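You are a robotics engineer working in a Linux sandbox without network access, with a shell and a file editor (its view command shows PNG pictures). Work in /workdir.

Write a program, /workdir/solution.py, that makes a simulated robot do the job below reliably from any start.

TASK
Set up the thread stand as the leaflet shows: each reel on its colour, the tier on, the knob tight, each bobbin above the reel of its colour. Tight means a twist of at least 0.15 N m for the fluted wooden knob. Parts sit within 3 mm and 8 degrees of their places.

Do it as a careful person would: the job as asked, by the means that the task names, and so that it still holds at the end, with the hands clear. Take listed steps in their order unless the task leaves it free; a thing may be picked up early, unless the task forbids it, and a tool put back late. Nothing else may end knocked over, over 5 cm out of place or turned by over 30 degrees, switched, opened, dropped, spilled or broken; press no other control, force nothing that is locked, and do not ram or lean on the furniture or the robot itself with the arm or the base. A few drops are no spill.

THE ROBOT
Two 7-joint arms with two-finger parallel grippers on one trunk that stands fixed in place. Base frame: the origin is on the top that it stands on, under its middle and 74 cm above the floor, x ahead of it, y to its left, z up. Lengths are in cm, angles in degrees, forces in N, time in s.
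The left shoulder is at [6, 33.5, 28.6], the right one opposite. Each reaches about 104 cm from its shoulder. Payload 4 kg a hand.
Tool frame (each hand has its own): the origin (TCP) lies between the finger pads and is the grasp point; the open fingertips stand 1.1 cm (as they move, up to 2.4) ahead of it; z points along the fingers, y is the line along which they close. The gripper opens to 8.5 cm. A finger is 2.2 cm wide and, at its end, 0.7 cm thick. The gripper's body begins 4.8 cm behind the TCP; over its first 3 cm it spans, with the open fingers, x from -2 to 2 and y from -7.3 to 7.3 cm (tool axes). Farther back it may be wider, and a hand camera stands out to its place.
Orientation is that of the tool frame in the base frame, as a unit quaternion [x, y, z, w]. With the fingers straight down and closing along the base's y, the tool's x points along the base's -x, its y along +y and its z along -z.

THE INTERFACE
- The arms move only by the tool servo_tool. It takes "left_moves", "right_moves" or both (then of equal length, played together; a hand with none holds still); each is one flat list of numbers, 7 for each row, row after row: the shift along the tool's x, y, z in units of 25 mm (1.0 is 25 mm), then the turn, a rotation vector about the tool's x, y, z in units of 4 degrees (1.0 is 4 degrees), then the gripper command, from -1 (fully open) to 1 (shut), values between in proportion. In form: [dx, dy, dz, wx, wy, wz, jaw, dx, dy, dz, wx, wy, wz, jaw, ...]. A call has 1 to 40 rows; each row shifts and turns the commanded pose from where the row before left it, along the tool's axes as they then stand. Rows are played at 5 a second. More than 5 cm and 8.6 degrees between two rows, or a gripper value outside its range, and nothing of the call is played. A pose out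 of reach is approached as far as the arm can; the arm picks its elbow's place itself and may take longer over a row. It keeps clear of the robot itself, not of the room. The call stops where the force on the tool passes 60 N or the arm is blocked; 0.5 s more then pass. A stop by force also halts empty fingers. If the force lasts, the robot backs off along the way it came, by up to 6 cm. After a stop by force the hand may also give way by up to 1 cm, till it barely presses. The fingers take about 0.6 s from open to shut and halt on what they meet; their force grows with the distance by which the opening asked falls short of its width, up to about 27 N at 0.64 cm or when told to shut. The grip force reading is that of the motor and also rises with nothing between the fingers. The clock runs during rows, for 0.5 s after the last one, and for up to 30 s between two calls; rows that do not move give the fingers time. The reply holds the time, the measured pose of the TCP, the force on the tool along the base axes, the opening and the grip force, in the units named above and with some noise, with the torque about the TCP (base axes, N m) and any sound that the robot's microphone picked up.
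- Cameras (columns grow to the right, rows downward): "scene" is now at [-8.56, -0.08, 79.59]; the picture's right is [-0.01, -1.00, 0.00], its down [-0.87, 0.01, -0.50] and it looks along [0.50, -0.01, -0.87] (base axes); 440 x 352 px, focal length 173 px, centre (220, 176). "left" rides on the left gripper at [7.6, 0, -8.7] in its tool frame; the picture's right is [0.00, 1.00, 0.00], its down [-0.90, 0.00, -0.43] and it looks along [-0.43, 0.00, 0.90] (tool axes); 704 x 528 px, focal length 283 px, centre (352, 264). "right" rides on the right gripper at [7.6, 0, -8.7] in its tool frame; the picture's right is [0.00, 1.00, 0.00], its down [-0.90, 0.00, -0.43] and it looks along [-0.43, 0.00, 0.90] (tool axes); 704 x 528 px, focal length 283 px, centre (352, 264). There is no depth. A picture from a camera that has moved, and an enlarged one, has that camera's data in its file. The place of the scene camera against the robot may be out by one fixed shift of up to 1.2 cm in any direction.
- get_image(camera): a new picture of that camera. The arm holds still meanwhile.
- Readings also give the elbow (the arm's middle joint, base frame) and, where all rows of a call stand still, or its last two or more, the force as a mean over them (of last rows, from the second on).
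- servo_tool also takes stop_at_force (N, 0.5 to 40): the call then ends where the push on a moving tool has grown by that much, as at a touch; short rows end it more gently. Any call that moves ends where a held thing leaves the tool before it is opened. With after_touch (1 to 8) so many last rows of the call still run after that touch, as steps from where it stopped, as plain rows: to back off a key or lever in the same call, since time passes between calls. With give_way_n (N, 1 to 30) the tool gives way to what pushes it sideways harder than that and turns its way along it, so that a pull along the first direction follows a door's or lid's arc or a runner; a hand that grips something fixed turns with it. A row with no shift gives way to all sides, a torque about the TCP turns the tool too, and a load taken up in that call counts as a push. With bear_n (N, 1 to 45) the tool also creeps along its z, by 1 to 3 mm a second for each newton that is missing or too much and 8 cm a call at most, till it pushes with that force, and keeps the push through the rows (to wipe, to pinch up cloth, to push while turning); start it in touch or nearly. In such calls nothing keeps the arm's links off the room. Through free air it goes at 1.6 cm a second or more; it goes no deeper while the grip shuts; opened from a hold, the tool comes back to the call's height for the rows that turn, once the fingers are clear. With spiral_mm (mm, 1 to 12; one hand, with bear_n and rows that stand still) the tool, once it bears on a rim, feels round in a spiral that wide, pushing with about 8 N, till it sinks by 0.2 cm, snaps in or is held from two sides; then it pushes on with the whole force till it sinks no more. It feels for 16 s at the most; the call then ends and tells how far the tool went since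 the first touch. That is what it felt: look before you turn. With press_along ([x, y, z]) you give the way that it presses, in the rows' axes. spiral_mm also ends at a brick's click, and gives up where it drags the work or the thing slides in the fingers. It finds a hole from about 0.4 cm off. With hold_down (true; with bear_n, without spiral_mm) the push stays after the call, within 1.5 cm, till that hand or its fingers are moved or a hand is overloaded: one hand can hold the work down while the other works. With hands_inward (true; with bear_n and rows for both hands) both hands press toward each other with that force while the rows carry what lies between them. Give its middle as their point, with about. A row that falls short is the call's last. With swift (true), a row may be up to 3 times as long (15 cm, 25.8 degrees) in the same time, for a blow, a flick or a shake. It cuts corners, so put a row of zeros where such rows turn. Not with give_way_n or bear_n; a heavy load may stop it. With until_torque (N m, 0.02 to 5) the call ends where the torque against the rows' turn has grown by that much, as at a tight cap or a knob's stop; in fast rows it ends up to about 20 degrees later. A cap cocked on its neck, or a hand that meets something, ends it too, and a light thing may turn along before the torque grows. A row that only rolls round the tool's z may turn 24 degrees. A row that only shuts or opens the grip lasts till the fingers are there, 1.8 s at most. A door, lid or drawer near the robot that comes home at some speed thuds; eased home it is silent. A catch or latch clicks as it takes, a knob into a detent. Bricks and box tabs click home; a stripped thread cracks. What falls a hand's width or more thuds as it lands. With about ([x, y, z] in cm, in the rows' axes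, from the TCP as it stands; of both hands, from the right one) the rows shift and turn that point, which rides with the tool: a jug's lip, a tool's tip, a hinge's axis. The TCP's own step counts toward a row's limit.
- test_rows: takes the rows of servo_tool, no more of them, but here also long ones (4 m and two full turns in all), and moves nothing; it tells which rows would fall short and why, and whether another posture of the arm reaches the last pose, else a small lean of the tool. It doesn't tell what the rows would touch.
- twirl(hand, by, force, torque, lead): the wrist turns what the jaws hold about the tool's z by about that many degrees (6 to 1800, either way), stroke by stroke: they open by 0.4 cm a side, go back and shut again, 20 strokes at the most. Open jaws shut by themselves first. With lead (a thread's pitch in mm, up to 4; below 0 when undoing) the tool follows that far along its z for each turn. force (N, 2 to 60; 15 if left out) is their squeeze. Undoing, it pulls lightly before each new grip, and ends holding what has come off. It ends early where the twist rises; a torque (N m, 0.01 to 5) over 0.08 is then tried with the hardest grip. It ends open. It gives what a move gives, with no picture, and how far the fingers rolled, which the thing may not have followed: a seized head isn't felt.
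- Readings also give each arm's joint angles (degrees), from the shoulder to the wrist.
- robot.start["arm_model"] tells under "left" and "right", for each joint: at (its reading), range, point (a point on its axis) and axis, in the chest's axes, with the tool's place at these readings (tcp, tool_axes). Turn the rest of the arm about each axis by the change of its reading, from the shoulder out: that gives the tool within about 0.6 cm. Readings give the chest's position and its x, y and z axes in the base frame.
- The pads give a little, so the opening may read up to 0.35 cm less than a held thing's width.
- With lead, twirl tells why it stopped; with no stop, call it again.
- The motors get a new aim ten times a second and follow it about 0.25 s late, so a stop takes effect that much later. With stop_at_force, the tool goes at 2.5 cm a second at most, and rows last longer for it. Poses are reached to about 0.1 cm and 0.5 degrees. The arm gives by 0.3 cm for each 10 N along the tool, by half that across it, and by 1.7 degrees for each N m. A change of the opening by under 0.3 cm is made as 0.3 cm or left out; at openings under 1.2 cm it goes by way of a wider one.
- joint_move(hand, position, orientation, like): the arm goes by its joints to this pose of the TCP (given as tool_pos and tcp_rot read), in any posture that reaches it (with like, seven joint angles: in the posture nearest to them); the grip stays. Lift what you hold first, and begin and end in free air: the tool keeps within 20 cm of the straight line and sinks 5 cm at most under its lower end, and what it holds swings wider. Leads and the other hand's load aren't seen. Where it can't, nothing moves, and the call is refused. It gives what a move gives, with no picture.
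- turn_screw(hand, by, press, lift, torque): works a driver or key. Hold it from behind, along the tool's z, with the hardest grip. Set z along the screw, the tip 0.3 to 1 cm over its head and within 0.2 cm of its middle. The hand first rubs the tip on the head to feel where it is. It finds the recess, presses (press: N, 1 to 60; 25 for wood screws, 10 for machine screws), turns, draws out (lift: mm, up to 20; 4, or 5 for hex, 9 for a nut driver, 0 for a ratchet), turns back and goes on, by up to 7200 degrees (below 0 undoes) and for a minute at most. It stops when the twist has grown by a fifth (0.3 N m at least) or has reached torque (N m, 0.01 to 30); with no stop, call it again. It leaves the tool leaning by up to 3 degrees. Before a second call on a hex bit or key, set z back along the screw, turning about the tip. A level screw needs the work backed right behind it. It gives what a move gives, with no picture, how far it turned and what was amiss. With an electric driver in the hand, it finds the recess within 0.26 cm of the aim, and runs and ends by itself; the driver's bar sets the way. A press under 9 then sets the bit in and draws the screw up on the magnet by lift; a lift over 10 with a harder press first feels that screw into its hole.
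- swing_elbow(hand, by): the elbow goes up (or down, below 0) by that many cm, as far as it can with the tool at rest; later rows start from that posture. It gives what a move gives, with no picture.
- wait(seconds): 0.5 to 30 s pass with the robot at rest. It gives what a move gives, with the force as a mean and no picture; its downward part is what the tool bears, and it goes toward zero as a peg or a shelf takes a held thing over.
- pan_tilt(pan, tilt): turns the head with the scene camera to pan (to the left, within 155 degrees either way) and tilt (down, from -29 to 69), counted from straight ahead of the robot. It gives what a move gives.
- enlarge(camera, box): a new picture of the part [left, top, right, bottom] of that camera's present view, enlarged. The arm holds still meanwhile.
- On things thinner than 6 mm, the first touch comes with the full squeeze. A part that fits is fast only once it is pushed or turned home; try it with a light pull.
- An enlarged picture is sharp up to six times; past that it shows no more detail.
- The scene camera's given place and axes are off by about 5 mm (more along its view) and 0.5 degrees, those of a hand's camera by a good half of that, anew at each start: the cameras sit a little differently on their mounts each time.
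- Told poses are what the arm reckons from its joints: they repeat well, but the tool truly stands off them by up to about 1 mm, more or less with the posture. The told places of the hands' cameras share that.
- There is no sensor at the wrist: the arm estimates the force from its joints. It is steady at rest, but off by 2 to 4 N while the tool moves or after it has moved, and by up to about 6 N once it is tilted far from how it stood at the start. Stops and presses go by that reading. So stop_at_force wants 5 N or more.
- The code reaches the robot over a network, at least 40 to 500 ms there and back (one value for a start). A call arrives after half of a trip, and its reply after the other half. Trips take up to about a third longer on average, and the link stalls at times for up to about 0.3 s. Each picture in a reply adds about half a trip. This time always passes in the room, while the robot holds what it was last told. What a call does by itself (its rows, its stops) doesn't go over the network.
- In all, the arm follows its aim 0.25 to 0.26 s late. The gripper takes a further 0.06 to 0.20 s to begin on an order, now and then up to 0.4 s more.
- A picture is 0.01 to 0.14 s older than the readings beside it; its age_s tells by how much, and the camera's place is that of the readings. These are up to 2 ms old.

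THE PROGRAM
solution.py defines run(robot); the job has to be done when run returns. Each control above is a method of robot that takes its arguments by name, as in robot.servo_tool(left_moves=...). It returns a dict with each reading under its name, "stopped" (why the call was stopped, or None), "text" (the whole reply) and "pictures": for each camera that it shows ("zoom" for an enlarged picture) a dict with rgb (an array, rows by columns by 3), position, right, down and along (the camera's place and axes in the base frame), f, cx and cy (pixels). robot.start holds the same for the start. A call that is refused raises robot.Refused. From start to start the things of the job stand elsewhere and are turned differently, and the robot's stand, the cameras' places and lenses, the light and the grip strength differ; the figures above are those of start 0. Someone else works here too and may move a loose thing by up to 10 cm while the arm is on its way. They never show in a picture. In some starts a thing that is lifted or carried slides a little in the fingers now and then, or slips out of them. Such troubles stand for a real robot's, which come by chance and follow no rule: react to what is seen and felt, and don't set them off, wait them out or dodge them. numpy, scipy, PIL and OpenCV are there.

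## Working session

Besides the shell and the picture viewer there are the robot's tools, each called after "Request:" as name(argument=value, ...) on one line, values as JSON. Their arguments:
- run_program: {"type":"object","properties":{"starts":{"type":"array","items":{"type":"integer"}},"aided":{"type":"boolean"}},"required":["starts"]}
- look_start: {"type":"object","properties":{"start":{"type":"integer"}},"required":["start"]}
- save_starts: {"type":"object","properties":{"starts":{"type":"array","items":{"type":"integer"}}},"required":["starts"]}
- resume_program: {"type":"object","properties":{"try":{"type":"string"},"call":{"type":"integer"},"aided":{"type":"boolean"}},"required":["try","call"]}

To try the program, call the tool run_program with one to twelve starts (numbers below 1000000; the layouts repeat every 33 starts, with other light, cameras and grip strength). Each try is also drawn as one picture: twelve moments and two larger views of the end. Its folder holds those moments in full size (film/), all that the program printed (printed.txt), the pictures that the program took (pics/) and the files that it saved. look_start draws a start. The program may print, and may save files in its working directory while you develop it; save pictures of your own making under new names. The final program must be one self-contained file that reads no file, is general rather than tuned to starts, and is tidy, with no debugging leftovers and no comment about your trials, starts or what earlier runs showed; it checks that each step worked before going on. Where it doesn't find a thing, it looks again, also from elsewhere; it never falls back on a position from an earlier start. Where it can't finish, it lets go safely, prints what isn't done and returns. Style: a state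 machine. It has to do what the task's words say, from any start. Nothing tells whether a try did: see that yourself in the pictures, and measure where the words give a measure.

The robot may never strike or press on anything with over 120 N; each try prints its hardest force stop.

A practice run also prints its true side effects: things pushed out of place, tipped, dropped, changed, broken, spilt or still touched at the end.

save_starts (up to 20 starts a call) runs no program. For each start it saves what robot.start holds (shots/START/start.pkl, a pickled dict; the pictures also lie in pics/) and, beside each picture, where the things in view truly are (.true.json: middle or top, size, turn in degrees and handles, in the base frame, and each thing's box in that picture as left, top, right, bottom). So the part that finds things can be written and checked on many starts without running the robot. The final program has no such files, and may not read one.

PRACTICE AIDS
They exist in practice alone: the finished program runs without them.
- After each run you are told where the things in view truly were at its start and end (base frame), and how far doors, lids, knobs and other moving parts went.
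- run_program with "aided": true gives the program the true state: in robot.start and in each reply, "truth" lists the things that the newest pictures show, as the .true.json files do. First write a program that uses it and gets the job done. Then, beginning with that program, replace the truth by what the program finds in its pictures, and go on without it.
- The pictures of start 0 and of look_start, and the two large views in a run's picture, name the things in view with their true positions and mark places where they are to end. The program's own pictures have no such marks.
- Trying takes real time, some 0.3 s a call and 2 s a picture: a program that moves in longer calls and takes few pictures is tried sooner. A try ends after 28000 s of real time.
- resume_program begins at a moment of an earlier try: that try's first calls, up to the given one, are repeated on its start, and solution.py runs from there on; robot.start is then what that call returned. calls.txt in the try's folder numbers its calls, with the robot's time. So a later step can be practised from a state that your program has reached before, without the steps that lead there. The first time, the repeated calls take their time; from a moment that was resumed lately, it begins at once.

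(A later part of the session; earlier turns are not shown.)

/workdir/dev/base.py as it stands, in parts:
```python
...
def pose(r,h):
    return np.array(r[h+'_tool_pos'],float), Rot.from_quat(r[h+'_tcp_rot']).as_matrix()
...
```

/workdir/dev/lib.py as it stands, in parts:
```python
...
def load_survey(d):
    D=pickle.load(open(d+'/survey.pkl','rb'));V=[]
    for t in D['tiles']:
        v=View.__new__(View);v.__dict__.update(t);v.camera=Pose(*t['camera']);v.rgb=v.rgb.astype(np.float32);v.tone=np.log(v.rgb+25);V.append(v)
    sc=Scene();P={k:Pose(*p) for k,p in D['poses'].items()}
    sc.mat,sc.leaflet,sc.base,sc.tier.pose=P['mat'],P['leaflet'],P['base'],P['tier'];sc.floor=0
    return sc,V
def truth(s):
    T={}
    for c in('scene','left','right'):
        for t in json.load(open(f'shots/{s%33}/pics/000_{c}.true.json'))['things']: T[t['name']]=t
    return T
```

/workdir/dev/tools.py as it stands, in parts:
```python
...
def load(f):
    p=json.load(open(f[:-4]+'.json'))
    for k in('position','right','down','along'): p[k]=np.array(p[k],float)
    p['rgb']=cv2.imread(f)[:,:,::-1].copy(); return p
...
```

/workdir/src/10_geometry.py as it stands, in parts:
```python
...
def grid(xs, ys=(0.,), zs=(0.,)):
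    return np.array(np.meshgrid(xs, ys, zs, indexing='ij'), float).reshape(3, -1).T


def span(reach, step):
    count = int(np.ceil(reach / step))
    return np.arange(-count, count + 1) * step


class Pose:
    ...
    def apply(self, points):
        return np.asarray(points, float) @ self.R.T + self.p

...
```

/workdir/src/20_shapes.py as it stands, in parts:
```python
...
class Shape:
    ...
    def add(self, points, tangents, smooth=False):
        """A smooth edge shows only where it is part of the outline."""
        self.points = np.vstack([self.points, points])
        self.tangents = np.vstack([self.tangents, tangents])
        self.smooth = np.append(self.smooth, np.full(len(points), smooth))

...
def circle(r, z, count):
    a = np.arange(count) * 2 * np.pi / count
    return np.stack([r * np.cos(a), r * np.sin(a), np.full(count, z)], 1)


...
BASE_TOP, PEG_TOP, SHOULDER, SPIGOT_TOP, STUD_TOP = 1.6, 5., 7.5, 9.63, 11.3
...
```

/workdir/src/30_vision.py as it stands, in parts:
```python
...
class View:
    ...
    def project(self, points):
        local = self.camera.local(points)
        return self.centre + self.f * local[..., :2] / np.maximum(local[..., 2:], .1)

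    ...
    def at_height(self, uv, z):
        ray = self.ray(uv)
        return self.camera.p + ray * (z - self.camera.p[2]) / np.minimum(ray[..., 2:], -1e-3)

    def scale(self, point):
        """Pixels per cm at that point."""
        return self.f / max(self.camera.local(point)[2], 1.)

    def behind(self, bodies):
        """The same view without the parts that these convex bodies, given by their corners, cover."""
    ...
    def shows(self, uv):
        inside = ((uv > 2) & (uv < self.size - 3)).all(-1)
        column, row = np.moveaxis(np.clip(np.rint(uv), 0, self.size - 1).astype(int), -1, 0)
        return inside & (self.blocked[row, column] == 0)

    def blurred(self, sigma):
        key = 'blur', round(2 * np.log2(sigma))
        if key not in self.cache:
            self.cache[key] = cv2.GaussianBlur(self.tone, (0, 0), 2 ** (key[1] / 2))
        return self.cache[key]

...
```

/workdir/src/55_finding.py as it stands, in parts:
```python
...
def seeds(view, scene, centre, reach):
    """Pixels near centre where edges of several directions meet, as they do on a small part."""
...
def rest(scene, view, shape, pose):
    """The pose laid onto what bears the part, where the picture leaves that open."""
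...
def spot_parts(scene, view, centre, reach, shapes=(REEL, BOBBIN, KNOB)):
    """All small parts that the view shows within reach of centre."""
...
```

```bash
cd /workdir && cat src/50_arm.py src/70_job.py
```

```text
# ------------------------------------------------------------------ the arms

PARKING = {'left': Pose((34, 60, 41), frame(43)), 'right': Pose((34, -60, 41), frame(-43))}
ELBOW_UP = {'left': [-43, 10, 0, 80, 0, 90, 0], 'right': [43, 10, 0, 80, 0, 90, 0]}
TOUCH_FORCE = 7.


class Trouble(Exception):
    """A step did not go as it should."""


class Arm:
    """One arm with its hand and camera. It keeps track of the pose that it was last told."""

    def __init__(self, robot, side):
        self.robot, self.side = robot, side
        self.reply = robot.start
        self.told = self.tool
        self.camera = self.tool.inverse() @ View(robot.start['pictures'][side]).told
        self.lens = View(robot.start['pictures'][side])
        self.mount = Pose()
        self.jaw = -1.
        self.parked = False

    def reading(self, name):
        return np.array(self.reply[f'{self.side}_{name}'], float)

    @property
    def tool(self):
        return Pose(self.reading('tool_pos'), Rotation.from_quat(self.reading('tcp_rot')).as_matrix())

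    @property
    def opening(self):
        return float(self.reading('gripper_width'))

    def azimuth(self, point):
        return bearing(point - SHOULDERS[self.side])

    def cylinders(self):
        tool = self.tool
        wrist, elbow = tool.p - WRIST_TO_TCP * tool.axis, self.reading('elbow')
        return [(tool.p + 3 * tool.axis, wrist, 12), (wrist, elbow, 8), (elbow, SHOULDERS[self.side], 8)]

    def call(self, control, **arguments):
        """Calls a control that moves the arm by itself."""
        self.reply = getattr(self.robot, control)(hand=self.side, **arguments)
        self.told, self.parked = self.tool, False

    def play(self, poses, **options):
        """Goes through the poses, a row each. Tells whether it was stopped."""
        self.parked = False
        for first in range(0, len(poses), 40):
            rows, travelled = [], 0.
            for pose in poses[first:first + 40]:
                step = self.told.inverse() @ pose
                rows += [*step.p / 2.5, *Rotation.from_matrix(step.R).as_rotvec(degrees=True) / 4, self.jaw]
                self.told, travelled = pose, travelled + np.linalg.norm(step.p)
            self.reply = self.robot.servo_tool(**{f'{self.side}_moves': [float(x) for x in rows]}, **options)
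            if self.reply['stopped']:
                self.told = self.tool
                return True
            trust = 1. if options.get('bear_n') or self.told.gap(self.tool)[0] > .6 else min(.3 + travelled / 60, .8)
            self.told = blend(self.told, self.tool, trust)
        return False

    def move(self, goal, step=2., **options):
        """Goes straight to the goal. Tells whether it was stopped."""
        distance, angle = self.told.gap(goal)
        count = int(np.ceil(max(distance / step, angle / 6, 1)))
        return self.play([blend(self.told, goal, (i + 1) / count) for i in range(count)], **options)

    def settle(self, goal, tolerance=.06, tries=4):
        """Goes to a goal nearby, and corrects what the joints' friction leaves."""
        for _ in range(tries):
            self.move(goal, 1.)
            if np.linalg.norm(self.tool.p - goal.p) < tolerance:
                break

    def set_opening(self, opening):
        jaw = float(np.clip(1 - 2 * opening / FULL_OPENING, -1, 1))
        if jaw != self.jaw:
            self.jaw = jaw
            self.play([self.told] * 2)

    def unfold(self):
        """From whatever posture it starts in, to the parking place with the elbow up."""
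        goal = PARKING[self.side]
        self.move(Pose((*self.tool.p[:2], goal.p[2] + 1), self.tool.R), 4.)
        self.call('joint_move', position=goal.p.tolist(), like=ELBOW_UP[self.side],
                  orientation=Rotation.from_matrix(goal.R).as_quat().tolist())
        self.parked = True

    def look(self, points=None):
        """A view that just takes in these points, or the camera's whole view."""
        if points is None:
            return View(self.robot.get_image(camera=self.side)['pictures'][self.side], self.mount)
        lens = self.lens
        lens.camera = self.tool @ self.camera @ self.mount
        uv = np.clip(lens.project(points), 0, lens.size)
        size = lens.size * np.clip((np.ptp(uv, axis=0) / lens.size).max(), 1 / 6, 1)
        corner = np.clip((uv.min(0) + uv.max(0) - size) / 2, 0, lens.size - size)
        reply = self.robot.enlarge(camera=self.side, box=[int(round(x)) for x in (*corner, *(corner + size))])
        return View(reply['pictures']['zoom'], self.mount)

    def past_fingers(self, view, bodies=()):
        return view.behind(finger_bodies(self.tool, self.opening) + list(bodies))


def blend(a, b, share):
    turning = Rotation.from_matrix(a.R.T @ b.R).as_rotvec()
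    return Pose(a.p + share * (b.p - a.p), a.R @ Rotation.from_rotvec(share * turning).as_matrix())


def sweep(arm, start, goal, step, arc=False):
    """Poses from start to goal, on a line or on an arc about the shoulder, without winding up the wrist."""
    shoulder = SHOULDERS[arm.side]

    def coordinates(pose):
        azimuth, (heading, tilt, roll) = arm.azimuth(pose.p), frame_angles(pose.R)
        return np.array([*pose.p, np.linalg.norm((pose.p - shoulder)[:2]), azimuth,
                         azimuth + wrap(heading - azimuth), tilt, roll])

    a, b = coordinates(start), coordinates(goal)
    _, _, rise, out, swept = (b - a)[:5]
    length = np.linalg.norm([rise, out, np.radians(swept) * max(a[3], b[3])] if arc else goal.p - start.p)
    count = int(np.ceil(max(length / step, np.abs(b[5:] - a[5:]).sum() / 7.5, 1)))
    poses = []
    for share in np.arange(1, count + 1) / count:
        x, y, z, reach, azimuth, *angles = a + share * (b - a)
        if arc:
            x, y, _ = shoulder + reach * towards(azimuth)
        poses.append(Pose((x, y, z), frame(*angles)))
    return poses


class Space:
    """Tells where an arm, with what it carries, can be and how it gets there."""

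    def __init__(self, arm, scene, other_arm=None, without=()):
        self.arm = arm
        cylinders = scene.cylinders(without)
        if other_arm is not None:
            cylinders += other_arm.cylinders()
        self.obstacles = Obstacles(scene.floor, scene.mat, scene.leaflet, cylinders)

    def strain(self, tool):
        return posture(self.arm.side, tool)[2]

    def clearance(self, tool, opening, load=None):
        """The least room round the hand, the arm and the load's points (tool frame)."""
        spheres = hand_spheres(round(opening, 1))
        if load is not None:
            spheres = np.vstack([spheres, np.column_stack([load, np.zeros(len(load))])])
        spheres = np.column_stack([tool.apply(spheres[:, :3]), spheres[:, 3]])
        wrist, elbow, _ = posture(self.arm.side, tool)
        return self.obstacles.clearance(np.vstack([spheres, arm_spheres(self.arm.side, wrist, elbow)]))

    def route(self, start, goal, opening, load=None, step=3.5):
        """Poses that go up, across and down at the lowest height that is clear, or None."""
        room = min(self.clearance(start, opening, load), self.clearance(goal, opening, load))
        strain = max(self.strain(start), self.strain(goal), 1.) + .06

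        def clear(poses, needed):
            return all(self.strain(pose) <= strain and self.clearance(pose, opening, load) >= needed
                       for pose in poses)

        if clear(sweep(self.arm, start, goal, 1.), min(room - .05, 1.5) if start.gap(goal)[0] < 3 else 1.5):
            return sweep(self.arm, start, goal, step)
        low, high = sorted([start.p[2], goal.p[2]])
        for z, arc in itertools.product(sorted([high, *np.arange(low + 1.5, 44, 2.5)]), (False, True)):
            over_start, over_goal = (Pose((*pose.p[:2], max(z, pose.p[2])), pose.R) for pose in (start, goal))
            legs = [(start, over_start, False), (over_start, over_goal, arc), (over_goal, goal, False)]
            if all(clear(sweep(self.arm, *legs[i][:2], 1.2, legs[i][2]), needed)
                   for i, needed in ((1, 1.2), (0, min(room, 0) - .1), (2, min(room, 0) - .1))):
                return [pose for a, b, on_arc in legs for pose in sweep(self.arm, a, b, step, on_arc) + [b]]
        return None
# ------------------------------------------------------------------- the job

CLEAR_SIGHT = towards(180, 8)


class Job:
    def __init__(self, robot):
        self.robot = robot
        self.arms = [Arm(robot, 'left'), Arm(robot, 'right')]
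        self.scene = Scene()

    def other(self, arm):
        return self.arms[1 - self.arms.index(arm)]

    def space(self, arm, without=()):
        return Space(arm, self.scene, self.other(arm), without)

    def park(self, arm):
        if not arm.parked:
            route = Space(arm, self.scene).route(arm.told, PARKING[arm.side], arm.opening, step=4.5)
            if route is None or arm.play(route):
                raise Trouble(f'the {arm.side} arm did not get to its parking place')
            arm.parked = True

    def travel(self, arm, goal):
        self.park(self.other(arm))
        route = self.space(arm).route(arm.told, goal, arm.opening, step=4.5)
        if route is None:
            raise Trouble('no way')
        if arm.play(route) or arm.tool.gap(goal)[0] > 1.5:
            raise Trouble('did not arrive')

    def aim(self, arms, target, distance, heading=None, lean=0.):
        """Brings a camera to where it has the target in clear sight; heading counts from the arm's azimuth."""
        options = []
        for arm, offset, slant, stretch in itertools.product(
                arms, span(90, 22.5), (0, 12, -12, 25, -25, 38, 50), (1, 1.15, 1.3, 1.5)):
            R = frame(arm.azimuth(target) + offset, slant + 8)
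            tool = Pose(target - R @ (stretch * distance * CLEAR_SIGHT + arm.camera.p), R)
            strain = posture(arm.side, tool)[2]
            cost = abs(slant - lean) / 12 + 4 * stretch + 2 * max(strain, .6) + .6 * arm.parked
            cost += tool.gap(arm.told)[1] / 90 if heading is None else abs(offset - heading) / 22
            if strain < 1:
                options.append((cost, arm, tool))
        for _, arm, tool in sorted(options, key=lambda option: option[0]):
            space = Space(arm, self.scene)
            if space.clearance(tool, arm.opening) > 1.5 and space.route(arm.told, tool, arm.opening):
                self.travel(arm, tool)
                return arm
        raise Trouble('no viewpoint')

    def survey(self):
        scene = self.scene
        for arm in self.arms:
            arm.unfold()
        contrast, mat = find_mat_roughly(View(self.robot.get_image(camera='scene')['pictures']['scene']))
        wide = []
        for arm in self.arms:
            self.aim([arm], mat.p, 42, -70)
            view = arm.past_fingers(arm.look())
            score, base = find_disc([view], BASE, mat.shifted(MAT_TOP * UP), grid(span(26, .35), span(12, .35)) @ mat.R.T)
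            close, overall = [], [view]
            for heading, lean, aside in (-70, 0, 9), (0, 25, 0), (70, -12, -9):
                self.aim([arm], base.p + 2 * UP + aside * towards(arm.azimuth(base.p) + heading + 90), 40, heading, lean)
                close.append(arm.past_fingers(arm.look(base.apply(np.vstack([circle(10, z, 8) for z in (0, 4)])))))
                if heading > -70:
                    overall.append(arm.past_fingers(arm.look()))
            arm.mount, base = calibrate(close, base)
            print(arm.side, round(score, 2), base.p, base.yaw, arm.mount.p, Rotation.from_matrix(arm.mount.R).as_rotvec(degrees=True),
                  [round(support(v, BASE, base)[0], 2) for v in close])
            for view in overall:
                view.camera = view.told @ arm.mount
            wide += overall
        scene.base = base
        a, scene.mat = find_mat(wide, mat)
        b, scene.leaflet = find_leaflet(wide, scene.mat)
        c, scene.tier.pose = find_disc(wide, TIER, scene.mat.shifted(MAT_TOP * UP), grid(span(30, .35), span(12, .35)) @ scene.mat.R.T)
        print(a, b, c)
        scene.floor = 6
        tiles = []
        spots = sorted((scene.mat.apply([u, v, 0]) for u in (-33, -11, 11, 33) for v in (-10, 10)), key=lambda p: p[1])
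        for spot in spots:
            arm = self.aim(self.arms, spot, 40)
            view = arm.past_fingers(arm.look(spot + circle(15.5, 1, 12)))
            tiles.append(view)
        import pickle
        for v in tiles + close:
            v.cache = {}; v.tone = None; v.rgb = v.rgb.astype(np.uint8)
        pickle.dump(dict(tiles=[dict(v.__dict__, told=None, camera=(v.camera.p, v.camera.R)) for v in tiles + close],
                         poses={k: (p.p, p.R) for k, p in dict(mat=scene.mat, leaflet=scene.leaflet, base=scene.base, tier=scene.tier.pose).items()}), open('survey.pkl', 'wb'))


def run(robot):
    np.set_printoptions(precision=2, suppress=True)
    Job(robot).survey()
```

```bash
cd /workdir && cat src/55_finding.py dev/lib.py dev/build.py dev/mont.py; cat /tmp/k.py
```

```text
# ------------------------------------------------------------ finding things


def find_mat_roughly(view):
    """The dark green rectangle in the head's view, as (contrast, pose)."""
    xs, ys = np.arange(-20., 130), np.arange(-100., 100)
    uv = view.project(grid(xs, ys, [MAT_TOP])).reshape(len(xs), len(ys), 2).astype(np.float32)
    tone = np.log(cv2.remap(view.rgb, uv[..., 0], uv[..., 1], cv2.INTER_LINEAR, borderValue=(110, 100, 90)) + 4)
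    matlike = 3 * np.clip(tone[..., 1] - tone[..., 0], -.1, .3) - np.maximum(tone.mean(2), 3.8)
    offsets, found = grid(span(40, 1), span(40, 1)), []
    for yaw in range(0, 180, 2):
        outside = (abs(offsets @ turn(UP, yaw))[:, :2] - MAT_HALF).max(1).reshape(81, 81)
        inner, outer = np.clip(.5 - outside, 0, 1) * (outside > -4), np.clip(.5 + outside, 0, 1) * (outside < 4)
        contrast = cv2.filter2D(matlike, -1, (inner / inner.sum() - outer / outer.sum()).astype(np.float32))
        i, j = np.unravel_index(contrast.argmax(), contrast.shape)
        found.append((float(contrast[i, j]), Pose((xs[i], ys[j], 0), turn(UP, yaw))))
    return max(found, key=lambda entry: entry[0])


def locate(views, shape, poses, shifts, cell, free=RESTING, count=90, keep=1):
    """The pose that suits the pictures best, starting from these, as (support, pose)."""
    found = []
    reaches = [reach for reach in (.9, .6, .4, .25, .15, .1, .06, .04, .03) if reach < 2 * cell][:6]
    for _, pose in search(views, shape, poses, shifts, cell, count)[:keep]:
        pose = refine(views, shape, pose, free, reaches)
        scores, counts = np.array([support(view, shape, pose) for view in views]).T
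        found.append((float(scores @ counts / max(counts.sum(), 1)), pose))
    return max(found, key=lambda entry: entry[0])


def find_mat(views, rough):
    poses = [rough.turned(turn(UP, yaw)) for yaw in span(4, .7)]
    return locate(views, MAT, poses, grid(span(4, .3), span(4, .3)), .3, count=150)


def find_leaflet(views, mat):
    """It stands beside one of the mat's long sides and faces it."""
    poses = [mat @ Pose(R=turn(UP, side)) @ Pose((0, MAT_HALF[1] + 9.5, 0), turn(UP, yaw))
             for side in (0, 180) for yaw in span(27, 1.5)]
    shifts = grid(span(16, .5), span(7, .35)) @ mat.R.T
    return locate(views, LEAFLET, poses, shifts, .25, count=120, keep=3)


def find_disc(views, shape, near, shifts, cell=.3):
    """The base or the tier, standing level, but for a multiple of 45 degrees."""
    poses = [near.turned(turn(UP, yaw)) for yaw in np.arange(-22.5, 22.5, 15 * cell)]
    return locate(views, shape, poses, shifts, cell, count=160, keep=2)


@dataclass
class Sighting:
    shape: Shape
    pose: Pose
    score: float
    weight: float
    samples: np.ndarray


def resting_axes(shape):
    """The directions in which a part's axis may point while it rests or leans on something."""
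    leans = {REEL: ((90, 180, 12), (70, 360, 20)), BOBBIN: ((90, 180, 15), (45, 360, 24)),
             KNOB: ((90, 360, 15), (180, 360, 360))}[shape]
    return [UP] + [towards(azimuth, lean) for lean, period, step in leans for azimuth in range(0, period, step)]


def seeds(view, scene, centre, reach):
    """Pixels near centre where edges of several directions meet, as they do on a small part."""
    cell = .1 * view.scale(centre)
    directions, shrink = view.grain(cell)
    sigma = 8 * cell * shrink[0]
    strong = abs(directions)
    real, imag, total = (cv2.GaussianBlur(np.ascontiguousarray(x * strong), (0, 0), sigma)
                         for x in (directions.real, directions.imag, strong))
    corner = total - np.hypot(real, imag)
    calm = cv2.blur(strong, (int(9 * sigma),) * 2)
    peaks = (corner >= cv2.dilate(corner, np.ones((int(2 * sigma) | 1,) * 2))) & (corner > .035) & (calm < .45)
    rows, columns = np.nonzero(peaks)
    order = np.argsort(-corner[rows, columns])
    uv = (np.column_stack([columns, rows])[order] + .5) / shrink - .5
    return uv[np.linalg.norm((view.at_height(uv, 2.) - centre)[:, :2], axis=1) < reach]


def rest(scene, view, shape, pose):
    """The pose laid onto what bears the part, where the picture leaves that open."""
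    axis = pose.axis
    if shape is not KNOB and axis[2] < 0:
        axis = -axis
    lean = between(axis, UP)
    stable = min((0, 90, 180), key=lambda angle: abs(angle - lean))
    foot = pose.p
    if abs(lean - stable) < 6:
        axis = towards(bearing(axis), stable)
    else:
        foot = pose.p + shape.bottom * axis + shape.radius * unit(np.cross(axis, np.cross(axis, UP)))
    height = scene.level(foot) + shape.drop(axis)
    if abs(height - pose.p[2]) > .25 + .02 * np.linalg.norm(view.camera.p - pose.p):
        return Pose(pose.p, swing(UP, axis))
    pose = Pose(view.at_height(view.project(pose.p), height), swing(UP, axis))
    return refine([view], shape, pose, RESTING, (.08, .04))


def sight(scene, view, shape, pose, reaches=(.2, .12, .08, .05, .04)):
    pose = rest(scene, view, shape, refine([view], shape, pose, FREE, reaches))
    score, count = support(view, shape, pose)
    skin = shape.skin[shape.visible(shape.skin, pose.local(view.camera.p))]
    return Sighting(shape, pose, score, (score - .3) * count * shape.spacing, view.colours(pose.apply(skin)))


def identify(scene, view, uv, shapes):
    """The part that shows best near that pixel, or None."""
    level = scene.level(view.at_height(uv, 2.))
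    found = []
    for shape in shapes:
        poses = [Pose(view.at_height(uv, level + shape.drop(axis)), swing(UP, axis)) for axis in resting_axes(shape)]
        reach = shape.top + .6
        matches = search([view], shape, poses, grid(span(reach, .12), span(reach, .12)), .11, 60)
        found += [sight(scene, view, shape, pose) for score, pose in matches[:3]
                  if score > max(.3, matches[0][0] - .12)]
    return max((entry for entry in found if entry.score > .5), key=lambda entry: entry.weight, default=None)


def hull(shape, pose, margin=0.):
    return pose.apply(np.vstack([circle(shape.radius + margin, z, 12) for z in (shape.bottom - margin, shape.top + margin)]))


def spot_parts(scene, view, centre, reach, shapes=(REEL, BOBBIN, KNOB)):
    """All small parts that the view shows within reach of centre."""
    sheet = scene.leaflet.apply([on_sheet(x, up) for x in (-SHEET_HALF, SHEET_HALF) for up in (0, 26)])
    covered = view.behind([sheet])
    found = []
    for uv in seeds(view, scene, centre, reach):
        if covered.shows(uv):
            entry = identify(scene, view, uv, shapes)
            if entry is not None:
                found.append(entry)
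                covered = covered.behind([hull(entry.shape, entry.pose)])
    return found


def distinct(found):
    """Of sightings that take up the same place, the best."""
    kept = []
    for entry in sorted(found, key=lambda entry: -entry.weight):
        if all(np.linalg.norm(entry.pose.p - other.pose.p) > .8 * (entry.shape.radius + other.shape.radius)
               for other in kept):
            kept.append(entry)
    return kept
"""dev helper: executes the src modules in this namespace"""
import glob,json,os,time,sys,pickle
for _f in sorted(glob.glob('/workdir/src/*.py')): exec(compile(open(_f).read(),_f,'exec'))
np.set_printoptions(precision=3,suppress=True,linewidth=200)
def pic(f):
    p=json.load(open(f[:-4]+'.json'));p['rgb']=cv2.imread(f)[:,:,::-1].copy();return p
def calpose(c): 
    return Pose(c[:3],Rotation.from_rotvec(c[3:6]).as_matrix())
def draw(view,items,scale=1):
    im=np.ascontiguousarray(np.clip(view.rgb,0,255).astype(np.uint8)[:,:,::-1])
    if scale!=1: im=cv2.resize(im,None,fx=scale,fy=scale,interpolation=cv2.INTER_CUBIC)
    for it in items:
        shape,pose=it[:2]
        _,uv,_=trace(view,shape,pose)
        for u,v in (uv+.5)*scale-.5:
            if abs(u)<5e3 and abs(v)<5e3: cv2.circle(im,(int(u*16),int(v*16)),14,(255,255,0),-1,cv2.LINE_AA,4)
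        if len(it)>2:
            u,v=view.project(pose.p)*scale
            if abs(u)<5e3 and abs(v)<5e3: cv2.putText(im,it[2],(int(u)-25,int(v)-22),0,.45,(0,255,255),1,cv2.LINE_AA)
    return im
def sheet(ims,cols,f,scale=1):
    ims=[cv2.resize(i,(int(704*scale),int(528*scale)),interpolation=cv2.INTER_AREA) for i in ims]
    while len(ims)%cols: ims.append(ims[0]*0)
    cv2.imwrite(f,np.vstack([np.hstack(ims[i:i+cols]) for i in range(0,len(ims),cols)]))
def fitdims(make,par,free,sets,reaches=(.2,.12,.08,.05,.03,.02,.02),dof=FREE,calw=1.):
    """sets: list of [views,pose,cal]; shape parameters, poses and camera mounts are fitted together"""
    par=dict(par)
    for reach in reaches:
        shape=make(**par);obs=[]
        for views,pose,cal in sets:
            o=[]
            for v in views:
                v.camera=v.told@calpose(cal)
                sh=shape.with_solids([]);eye=pose.local(v.camera.p)
                sh.visible=lambda p,e:np.ones(len(p),bool)
                P,uv,n=trace(v,sh,pose);vis=shape.visible(pose.local(P),eye)&v.shows(uv)
                off,st=v.edges_near(uv,n,max(1.5,reach*v.scale(pose.p)))
                o.append((eye,uv+off[:,None]*n,n,np.sqrt(st)*vis/v.scale(pose.p)))
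            obs.append(o)
        def un(x):
            q=dict(par);q.update(zip(free,x));r=x[len(free):].reshape(-1,12);out=[]
            for (views,pose,cal),y in zip(sets,r):
                m=np.zeros(6);m[list(dof)]=1;d=y[:6]*m
                out.append([views,Pose(pose.p+d[:3],Rotation.from_rotvec(d[3:]).as_matrix()@pose.R),cal+y[6:]])
            return q,out,r
        def res(x):
            q,S,r=un(x);sh=make(**q);sh.visible=lambda p,e:np.ones(len(p),bool);out=[r[:,:6].ravel()*.01]
            for (views,pose,cal),o in zip(S,obs):
                out.append(cal/np.array([.2,.2,.4,.004,.004,.004])*.01*calw)
                for v,(eye,e,n,w) in zip(views,o):
                    v.camera=v.told@calpose(cal);P=sh.edges(eye)[0]
                    out.append(((v.project(pose.apply(P))-e)*n).sum(1)*w if len(P)==len(e) else w*0)
            return np.concatenate(out)
        r=least_squares(res,np.r_[[par[k] for k in free],np.zeros(12*len(sets))],loss='cauchy',f_scale=max(reach/4,.008),x_scale='jac',max_nfev=12)
        par,S,_=un(r.x);sets[:]=S
    for views,pose,cal in sets:
        for v in views: v.camera=v.told@calpose(cal)
        print('pose',pose.p,pose.axis,'cal',cal)
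    print({k:round(float(par[k]),3) for k in free});return par
def load_survey(d):
    D=pickle.load(open(d+'/survey.pkl','rb'));V=[]
    for t in D['tiles']:
        v=View.__new__(View);v.__dict__.update(t);v.camera=Pose(*t['camera']);v.rgb=v.rgb.astype(np.float32);v.tone=np.log(v.rgb+25);V.append(v)
    sc=Scene();P={k:Pose(*p) for k,p in D['poses'].items()}
    sc.mat,sc.leaflet,sc.base,sc.tier.pose=P['mat'],P['leaflet'],P['base'],P['tier'];sc.floor=0
    return sc,V
def truth(s):
    T={}
    for c in('scene','left','right'):
        for t in json.load(open(f'shots/{s%33}/pics/000_{c}.true.json'))['things']: T[t['name']]=t
    return T
import glob,sys
extra=sys.argv[1:]
s='\n\n'.join(open(f).read() for f in sorted(glob.glob('/workdir/src/*.py'))+extra)
open('/workdir/solution.py','w').write(s)
compile(s,'solution.py','exec');print(len(s.splitlines()),'lines')
import sys,cv2,numpy as np
out=sys.argv[1]; cols=int(sys.argv[2]); sc=float(sys.argv[3]); fs=sys.argv[4:]
ims=[]
for f in fs:
    im=cv2.imread(f); im=cv2.resize(im,(int(704*sc),int(528*sc)),interpolation=cv2.INTER_AREA)
    cv2.putText(im,f.split('/')[-1][:-4],(3,14),0,0.45,(0,255,255),1); ims.append(im)
while len(ims)%cols: ims.append(ims[0]*0)
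cv2.imwrite(out,np.vstack([np.hstack(ims[i:i+cols]) for i in range(0,len(ims),cols)]))
exec(open('/workdir/dev/lib.py').read())
d=sys.argv[1];sc,V=load_survey(d);ims=[]
for v in V[:8]:
    t=time.time();c=v.at_height(v.size/2,1.)
    S=seeds(v,sc,c,30);F=spot_parts(sc,v,c,30)
    im=draw(v,[(f.shape,f.pose,'%s %.2f %d'%(f.shape.name[0],f.score,f.pose.lean)) for f in F])
    for u in S: cv2.drawMarker(im,tuple(int(x) for x in u),(0,0,255),0,8)
    ims.append(im);print(len(S),len(F),round(time.time()-t,1),end='; ')
sheet(ims,3,'v/a.png',.9)
```

```bash
cd /workdir && ls runs && ls runs/013_start16 runs/013_start16/pics | head -60 && cat runs/013_start16/calls.txt | head -50 && python /tmp/k.py runs/013_start16
```

```text
002_start1
004_start0
005_start0
006_start0
007_start24
008_start0
008_start1
008_start10
008_start16
008_start17
008_start18
008_start2
008_start27
008_start3
008_start5
008_start6
008_start8
009_start0
009_start16
010_start0
011_start1
012_start0
012_start18
013_start1
013_start10
013_start16
013_start18
013_start22
013_start26
013_start27
013_start30
runs/013_start16:
calls.txt
film
film.png
pics
printed.txt
solution.py
survey.pkl

runs/013_start16/pics:
000_left.json
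000_left.png
000_right.json
000_right.png
000_scene.json
000_scene.png
007_scene.json
007_scene.png
009_left.json
009_left.png
012_zoom.json
012_zoom.png
015_zoom.json
015_zoom.png
016_left.json
016_left.png
018_zoom.json
018_zoom.png
019_left.json
019_left.png
024_right.json
024_right.png
026_zoom.json
026_zoom.png
028_zoom.json
028_zoom.png
029_right.json
029_right.png
032_zoom.json
032_zoom.png
033_right.json
033_right.png
036_zoom.json
036_zoom.png
038_zoom.json
038_zoom.png
041_zoom.json
041_zoom.png
043_zoom.json
043_zoom.png
045_zoom.json
045_zoom.png
049_zoom.json
049_zoom.png
052_zoom.json
052_zoom.png
054_zoom.json
054_zoom.png
1 1.0 s servo_tool
2 8.6 s joint_move
3 9.7 s servo_tool
4 17.4 s joint_move
5 17.5 s get_image
6 22.5 s servo_tool
7 22.6 s get_image
8 24.0 s servo_tool
9 24.2 s enlarge
10 28.1 s servo_tool
11 28.2 s enlarge
12 28.4 s get_image
13 32.6 s servo_tool
14 32.7 s enlarge
15 32.9 s get_image
16 37.4 s servo_tool
17 42.5 s servo_tool
18 42.6 s get_image
19 44.4 s servo_tool
20 44.5 s enlarge
21 46.5 s servo_tool
22 46.7 s enlarge
23 46.8 s get_image
24 49.9 s servo_tool
25 50.0 s enlarge
26 50.2 s get_image
27 56.2 s servo_tool
28 56.3 s enlarge
29 58.9 s servo_tool
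30 59.0 s enlarge
31 61.9 s servo_tool
32 62.0 s enlarge
33 64.0 s servo_tool
34 64.1 s enlarge
35 66.3 s servo_tool
36 66.5 s enlarge
37 72.5 s servo_tool
38 76.3 s servo_tool
39 76.4 s enlarge
40 78.4 s servo_tool
41 78.5 s enlarge
42 81.1 s servo_tool
43 81.2 s enlarge
18 3 0.7; 13 4 1.1; 28 10 1.7; 25 12 2.2; 27 9 1.9; 18 8 1.5; 13 6 1.4; 8 3 0.5; 
```

View /workdir/v/a.png

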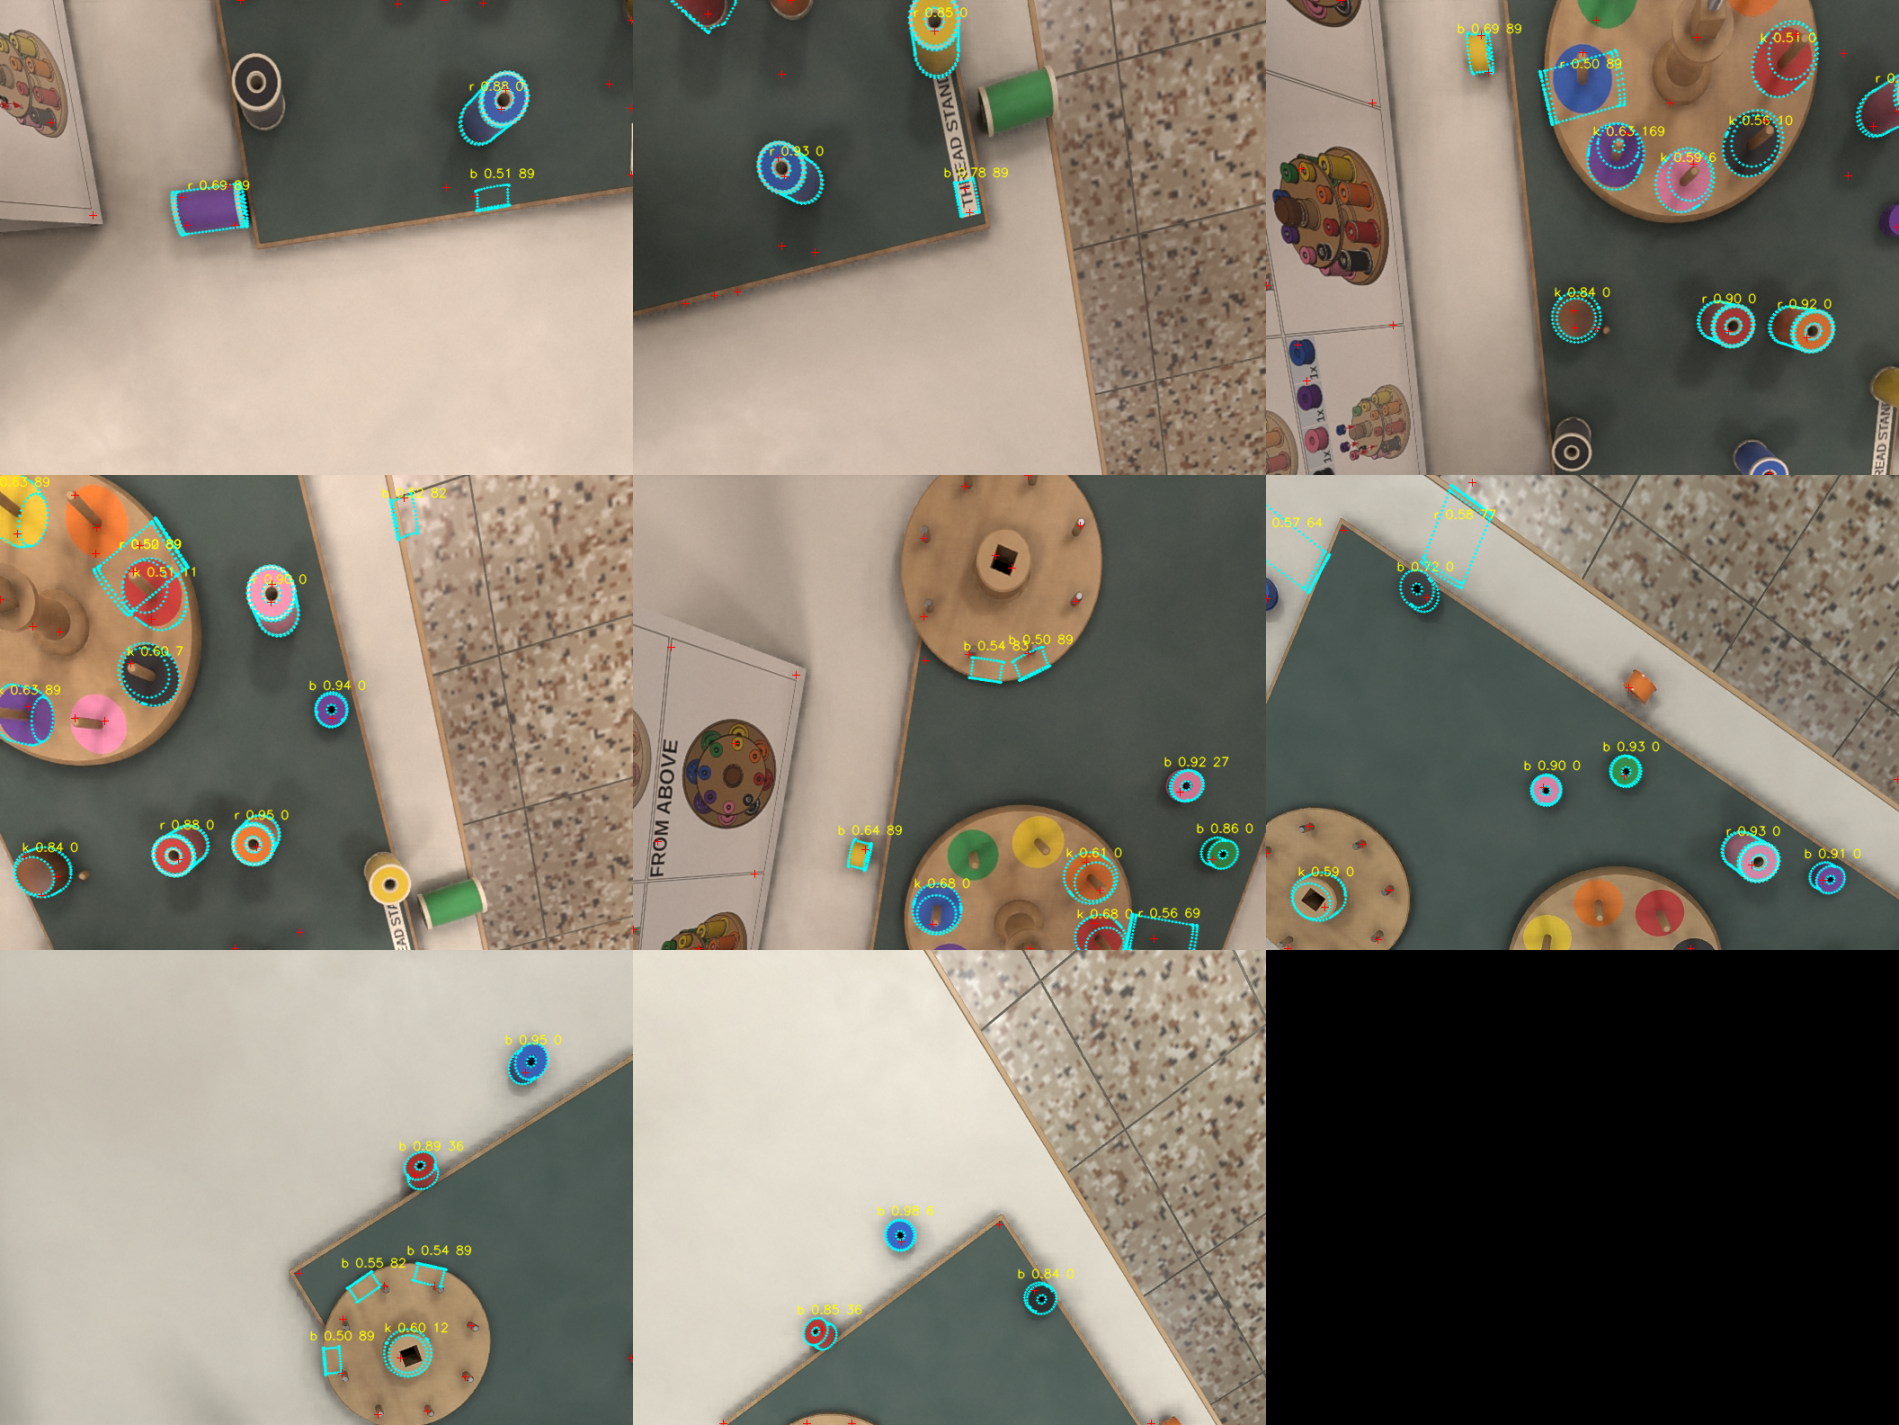

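```bash
cd /workdir && python - <<'E'
import re
s=open('src/55_finding.py').read()
a=s.index('def seeds(');b=s.index('def rest(')
s=s[:a]+'''def seeds(view, centre, reach):
    """Pixels near centre where a patch of a part's size stands out from what lies round it."""
    offsets = span(reach + 4, .2)
    points = (centre * [1, 1, 0] + grid(offsets, offsets, [2.])).reshape(len(offsets), -1, 3)
    uv = view.project(points).astype(np.float32)
    tone = cv2.remap(view.blurred(max(.7, .08 * view.scale(centre))), uv[..., 0], uv[..., 1], cv2.INTER_LINEAR,
                     borderMode=cv2.BORDER_REFLECT)
    levels = np.clip(100 * (tone - 3.2), 0, 255).astype(np.uint8)
    difference = (levels.astype(np.float32) - cv2.medianBlur(levels, 41)) / 100
    contrast = np.linalg.norm(difference - .6 * difference.mean(2, keepdims=True), axis=2) * view.shows(uv)
    contrast = cv2.morphologyEx(contrast, cv2.MORPH_OPEN, np.ones((3, 3)))
    contrast = cv2.GaussianBlur(contrast, (0, 0), 2.2)
    peaks = (contrast >= cv2.dilate(contrast, np.ones((9, 9)))) & (contrast > .07)
    peaks &= np.hypot(offsets[:, None], offsets) < reach
    return uv[peaks][np.argsort(-contrast[peaks])][:60].astype(float)


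'''+s[b:]
s=s.replace("for uv in seeds(view, scene, centre, reach):","for uv in seeds(covered, centre, reach):")
s=s.replace("covered = view.behind([sheet])","covered = view.behind([sheet, scene.base.apply(np.vstack([circle(8.3, z, 24) for z in (0, BASE_TOP)])), scene.tier.pose.apply(np.vstack([circle(6.2, z, 24) for z in (0, .8)]))])")
open('src/55_finding.py','w').write(s)
E
cat > dev/ev.py <<'E'
exec(open('/workdir/dev/lib.py').read())
import colorsys
rows=[]
for d in sys.argv[1:]:
    s=int(d.split('start')[1]);sc,V=load_survey(d);T=truth(s);t=time.time();seen=set();ns=0
    for v in V[:8]:
        c=v.at_height(v.size/2,1.)
        for f in spot_parts(sc,v,c,22):
            near=min(T.values(),key=lambda t:np.linalg.norm(np.array(t.get('middle',t.get('top',[0,0,0])))[:2]-f.pose.p[:2]))
            dist=np.linalg.norm(np.array(near.get('middle',near.get('top')))[:2]-f.pose.p[:2])
            name=near['name'] if dist<1 else '?'
            rows.append((s,name,f.shape.name,f.score,f.pose.lean,f.samples,f.pose.p,dist));seen.add(name)
    print(s,round(time.time()-t,1),'missing',[n for n in T if n not in seen])
pickle.dump(rows,open('/tmp/rows.pkl','wb'))
E
python -c "
import json;d=json.load(open('shots/16/pics/000_scene.true.json'));print(d.keys());print(d['things'][0]);print([t['name'] for t in d['things']])"
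python dev/ev.py runs/012_start0 runs/013_start*
```

```text
dict_keys(['time_s', 'things'])
{'name': 'thread stand base', 'centre': [49.2, 9.0, 6.8], 'size': [16.6, 16.6, 11.3], 'yaw': 90.0, 'tilt': 0, 'foot_top_z': [1.1, 12.4], 'box': [206, 158, 239, 187]}
['thread stand base', 'bobbin tier', 'red cotton reel', 'red wound bobbin', 'orange cotton reel', 'orange wound bobbin', 'yellow cotton reel', 'yellow wound bobbin', 'green cotton reel', 'green wound bobbin', 'blue cotton reel', 'blue wound bobbin', 'purple cotton reel', 'purple wound bobbin', 'pink cotton reel', 'pink wound bobbin']Traceback (most recent call last):
  File "/workdir/dev/ev.py", line 10, in <module>
    dist=np.linalg.norm(np.array(near.get('middle',near.get('top')))[:2]-f.pose.p[:2])
                        ~~~~~~~~~~~~~~~~~~~~~~~~~~~~~~~~~~~~~~~~~~~~^^^^
IndexError: too many indices for array: array is 0-dimensional, but 1 were indexed
```

```bash
cd /workdir && sed -i "s/t.get('middle',t.get('top',\[0,0,0\]))/t['centre']/; s/near.get('middle',near.get('top'))/near['centre']/" dev/ev.py && python dev/ev.py runs/012_start0 runs/013_start* && python - <<'E'
import pickle,numpy as np,colorsys,collections
R=pickle.load(open('/tmp/rows.pkl','rb'))
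G=collections.defaultdict(list)
for s,name,sh,sc,lean,S,p,d in R:
    if not len(S): continue
    m=np.median(S,0);h,sa,v=colorsys.rgb_to_hsv(*(m/255))
    ok=sh in name
    G[name.split()[0] if ok else '?'+sh].append((s,sc,lean,h*360,sa,v,name))
for k,L in sorted(G.items()):
    A=np.array([l[:6] for l in L]);h=A[:,3]
    if k in('red','pink'): h=(h+180)%360-180
    if k[0]!='?': print(k,len(L),'score',np.percentile(A[:,1],[0,10,50]).round(2),'hue',np.percentile(h,[0,5,50,95,100]).round(),'sat',np.percentile(A[:,4],[0,5,50,100]).round(2),'val',np.percentile(A[:,5],[0,50,100]).round(2))
    else: print(k,len(L),'; '.join('%d:%.2f l%d h%d s%.2f v%.2f %s'%(*l[:6],l[6][:3].strip('?')) for l in L if l[1]>.6))
E
```

```text
0 12.3 missing ['thread stand base', 'bobbin tier']
1 12.9 missing ['thread stand base', 'bobbin tier']
10 12.6 missing ['thread stand base', 'bobbin tier', 'pink wound bobbin']
16 12.3 missing ['thread stand base', 'bobbin tier']
18 14.8 missing ['thread stand base', 'bobbin tier']
22 14.8 missing ['thread stand base', 'bobbin tier']
26 12.8 missing ['thread stand base', 'bobbin tier']
27 11.8 missing ['thread stand base', 'bobbin tier']
30 11.6 missing ['thread stand base', 'bobbin tier']
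?bobbin 159 0:0.67 l89 h81 s0.09 v0.27 ; 0:0.69 l89 h45 s0.09 v0.32 ; 0:0.73 l89 h62 s0.08 v0.31 ; 0:0.62 l83 h35 s0.38 v0.30 ; 1:0.65 l89 h130 s0.05 v0.35 ; 1:0.66 l89 h154 s0.01 v0.43 ; 1:0.68 l89 h142 s0.03 v0.47 ; 1:0.68 l89 h76 s0.01 v0.45 ; 1:0.64 l82 h37 s0.04 v0.49 ; 1:0.66 l0 h249 s0.08 v0.14 ; 1:0.64 l89 h86 s0.15 v0.25 ; 1:0.65 l89 h158 s0.16 v0.24 ; 1:0.65 l89 h155 s0.17 v0.24 ; 1:0.67 l0 h218 s0.06 v0.19 ; 10:0.70 l89 h33 s0.22 v0.44 ; 10:0.75 l0 h1 s0.11 v0.15 ; 10:0.79 l0 h4 s0.11 v0.16 ; 10:0.70 l0 h1 s0.11 v0.15 ; 10:0.70 l83 h22 s0.16 v0.47 ; 16:0.61 l89 h44 s0.14 v0.43 ; 16:0.61 l0 h17 s0.47 v0.41 ora; 16:0.75 l89 h33 s0.17 v0.47 ; 16:0.79 l89 h38 s0.17 v0.40 ; 16:0.79 l89 h30 s0.18 v0.63 ; 16:0.75 l89 h25 s0.16 v0.70 ; 16:0.83 l0 h289 s0.03 v0.19 ; 18:0.75 l89 h136 s0.05 v0.54 ; 18:0.65 l89 h136 s0.05 v0.58 ; 18:0.87 l0 h220 s0.10 v0.15 ; 18:0.68 l36 h51 s0.51 v0.31 yel; 18:0.72 l89 h110 s0.04 v0.51 ; 18:0.63 l89 h96 s0.04 v0.54 ; 18:0.78 l0 h182 s0.08 v0.16 ; 18:0.60 l78 h33 s0.40 v0.48 ; 18:0.82 l0 h228 s0.10 v0.15 ; 18:0.67 l89 h28 s0.11 v0.26 ; 18:0.71 l81 h79 s0.05 v0.26 ; 18:0.60 l83 h34 s0.35 v0.56 ; 22:0.66 l33 h23 s0.54 v0.32 ora; 22:0.68 l74 h36 s0.14 v0.50 ; 22:0.78 l0 h3 s0.04 v0.13 ; 22:0.86 l0 h335 s0.04 v0.11 ; 22:0.69 l89 h32 s0.16 v0.37 ; 22:0.61 l78 h25 s0.26 v0.56 ; 26:0.67 l89 h152 s0.05 v0.55 ; 26:0.67 l89 h161 s0.05 v0.55 ; 26:0.67 l89 h150 s0.03 v0.65 ; 26:0.79 l89 h135 s0.02 v0.62 ; 26:0.62 l81 h31 s0.12 v0.68 ; 26:0.67 l89 h111 s0.01 v0.62 ; 26:0.80 l7 h232 s0.10 v0.15 ; 26:0.75 l0 h235 s0.08 v0.19 ; 26:0.70 l89 h158 s0.14 v0.31 ; 26:0.61 l89 h30 s0.07 v0.39 ; 26:0.61 l82 h28 s0.16 v0.69 ; 27:0.61 l83 h27 s0.19 v0.50 ; 27:0.64 l89 h18 s0.21 v0.74 ; 27:0.84 l38 h236 s0.09 v0.22 ; 27:0.78 l35 h328 s0.30 v0.45 pin; 27:0.72 l79 h120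 s0.07 v0.39 ; 30:0.79 l89 h36 s0.16 v0.47 ; 30:0.62 l89 h26 s0.32 v0.35 ; 30:0.86 l0 h328 s0.04 v0.21 ; 30:0.83 l0 h359 s0.05 v0.18 
?knob 36 0:0.64 l89 h25 s0.37 v0.25 ; 1:0.81 l0 h23 s0.28 v0.23 ; 1:0.77 l0 h21 s0.36 v0.16 ; 1:0.73 l0 h24 s0.18 v0.18 ; 10:0.83 l0 h31 s0.30 v0.22 ; 10:0.82 l0 h23 s0.40 v0.31 ; 16:0.84 l0 h31 s0.29 v0.26 ; 16:0.84 l0 h29 s0.26 v0.29 ; 18:0.79 l0 h21 s0.37 v0.33 ; 18:0.80 l0 h25 s0.34 v0.34 ; 22:0.81 l0 h28 s0.30 v0.22 ; 26:0.81 l179 h26 s0.23 v0.45 ; 26:0.79 l179 h16 s0.24 v0.51 ; 27:0.67 l89 h357 s0.24 v0.38 red; 27:0.65 l89 h17 s0.18 v0.35 ora; 30:0.83 l0 h30 s0.38 v0.21 ; 30:0.85 l0 h29 s0.26 v0.21 ; 30:0.84 l0 h27 s0.31 v0.21 ; 30:0.85 l0 h27 s0.31 v0.21 
?reel 134 0:0.60 l80 h37 s0.24 v0.38 ; 0:0.97 l0 h259 s0.02 v0.14 ; 0:0.96 l0 h271 s0.02 v0.14 ; 0:0.74 l63 h34 s0.32 v0.37 ; 0:0.61 l71 h36 s0.35 v0.34 ; 0:0.61 l80 h31 s0.23 v0.48 ; 0:0.61 l82 h118 s0.13 v0.27 ; 1:0.78 l0 h228 s0.08 v0.21 ; 1:0.78 l0 h228 s0.08 v0.21 ; 1:0.78 l0 h228 s0.08 v0.21 ; 1:0.61 l65 h30 s0.31 v0.43 ; 10:0.87 l0 h4 s0.11 v0.23 ; 10:0.86 l0 h21 s0.08 v0.24 ; 10:0.86 l0 h21 s0.08 v0.24 ; 10:0.62 l77 h26 s0.19 v0.69 ; 16:0.93 l0 h24 s0.14 v0.24 ; 16:0.90 l0 h24 s0.17 v0.22 ; 16:0.66 l67 h98 s0.10 v0.33 ; 16:0.65 l82 h34 s0.24 v0.76 ; 18:0.73 l89 h227 s0.05 v0.29 ; 18:0.72 l89 h227 s0.05 v0.29 ; 18:0.61 l64 h99 s0.03 v0.46 ; 18:0.67 l68 h41 s0.08 v0.44 ; 18:0.83 l67 h61 s0.04 v0.46 ; 18:0.67 l68 h48 s0.15 v0.39 ; 22:0.69 l89 h37 s0.11 v0.18 ; 22:0.67 l89 h37 s0.27 v0.36 ; 22:0.69 l68 h35 s0.31 v0.34 ; 22:0.62 l64 h31 s0.30 v0.45 ; 22:0.62 l83 h26 s0.37 v0.22 ; 26:0.61 l89 h168 s0.16 v0.29 ; 26:0.91 l0 h214 s0.07 v0.26 ; 26:0.82 l0 h221 s0.08 v0.26 ; 26:0.87 l0 h227 s0.09 v0.29 ; 26:0.86 l0 h228 s0.09 v0.29 ; 26:0.70 l68 h34 s0.26 v0.44 ; 27:0.65 l0 h17 s0.42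 v0.46 ; 27:0.62 l89 h108 s0.01 v0.70 ; 27:0.60 l81 h23 s0.13 v0.76 ; 27:0.72 l67 h32 s0.19 v0.47 ; 27:0.81 l0 h253 s0.03 v0.28 ; 27:0.91 l0 h229 s0.06 v0.34 ; 30:0.66 l69 h31 s0.36 v0.29 ora; 30:0.65 l89 h22 s0.15 v0.23 ; 30:0.62 l89 h23 s0.22 v0.24 ; 30:0.61 l82 h25 s0.25 v0.28 ; 30:0.67 l89 h25 s0.16 v0.32 
blue 54 score [0.64 0.83 0.9 ] hue [202. 204. 218. 228. 232.] sat [0.33 0.38 0.53 0.74] val [0.32 0.48 0.77]
green 57 score [0.52 0.6  0.82] hue [ 61.  83. 131. 139. 143.] sat [0.15 0.26 0.48 0.61] val [0.2  0.45 0.68]
orange 44 score [0.62 0.7  0.93] hue [19. 23. 26. 36. 44.] sat [0.41 0.54 0.71 0.88] val [0.41 0.66 0.89]
pink 43 score [0.56 0.76 0.9 ] hue [-33. -32. -20.   4.  12.] sat [0.17 0.22 0.31 0.44] val [0.38 0.62 0.96]
purple 40 score [0.52 0.69 0.89] hue [258. 259. 268. 299. 308.] sat [0.24 0.28 0.5  0.58] val [0.25 0.46 0.74]
red 36 score [0.71 0.86 0.92] hue [-13.  -3.   2.   4.   5.] sat [0.22 0.43 0.64 0.77] val [0.36 0.55 0.98]
yellow 43 score [0.5  0.62 0.91] hue [33. 40. 48. 53. 57.] sat [0.34 0.36 0.64 0.84] val [0.37 0.64 0.98]
```

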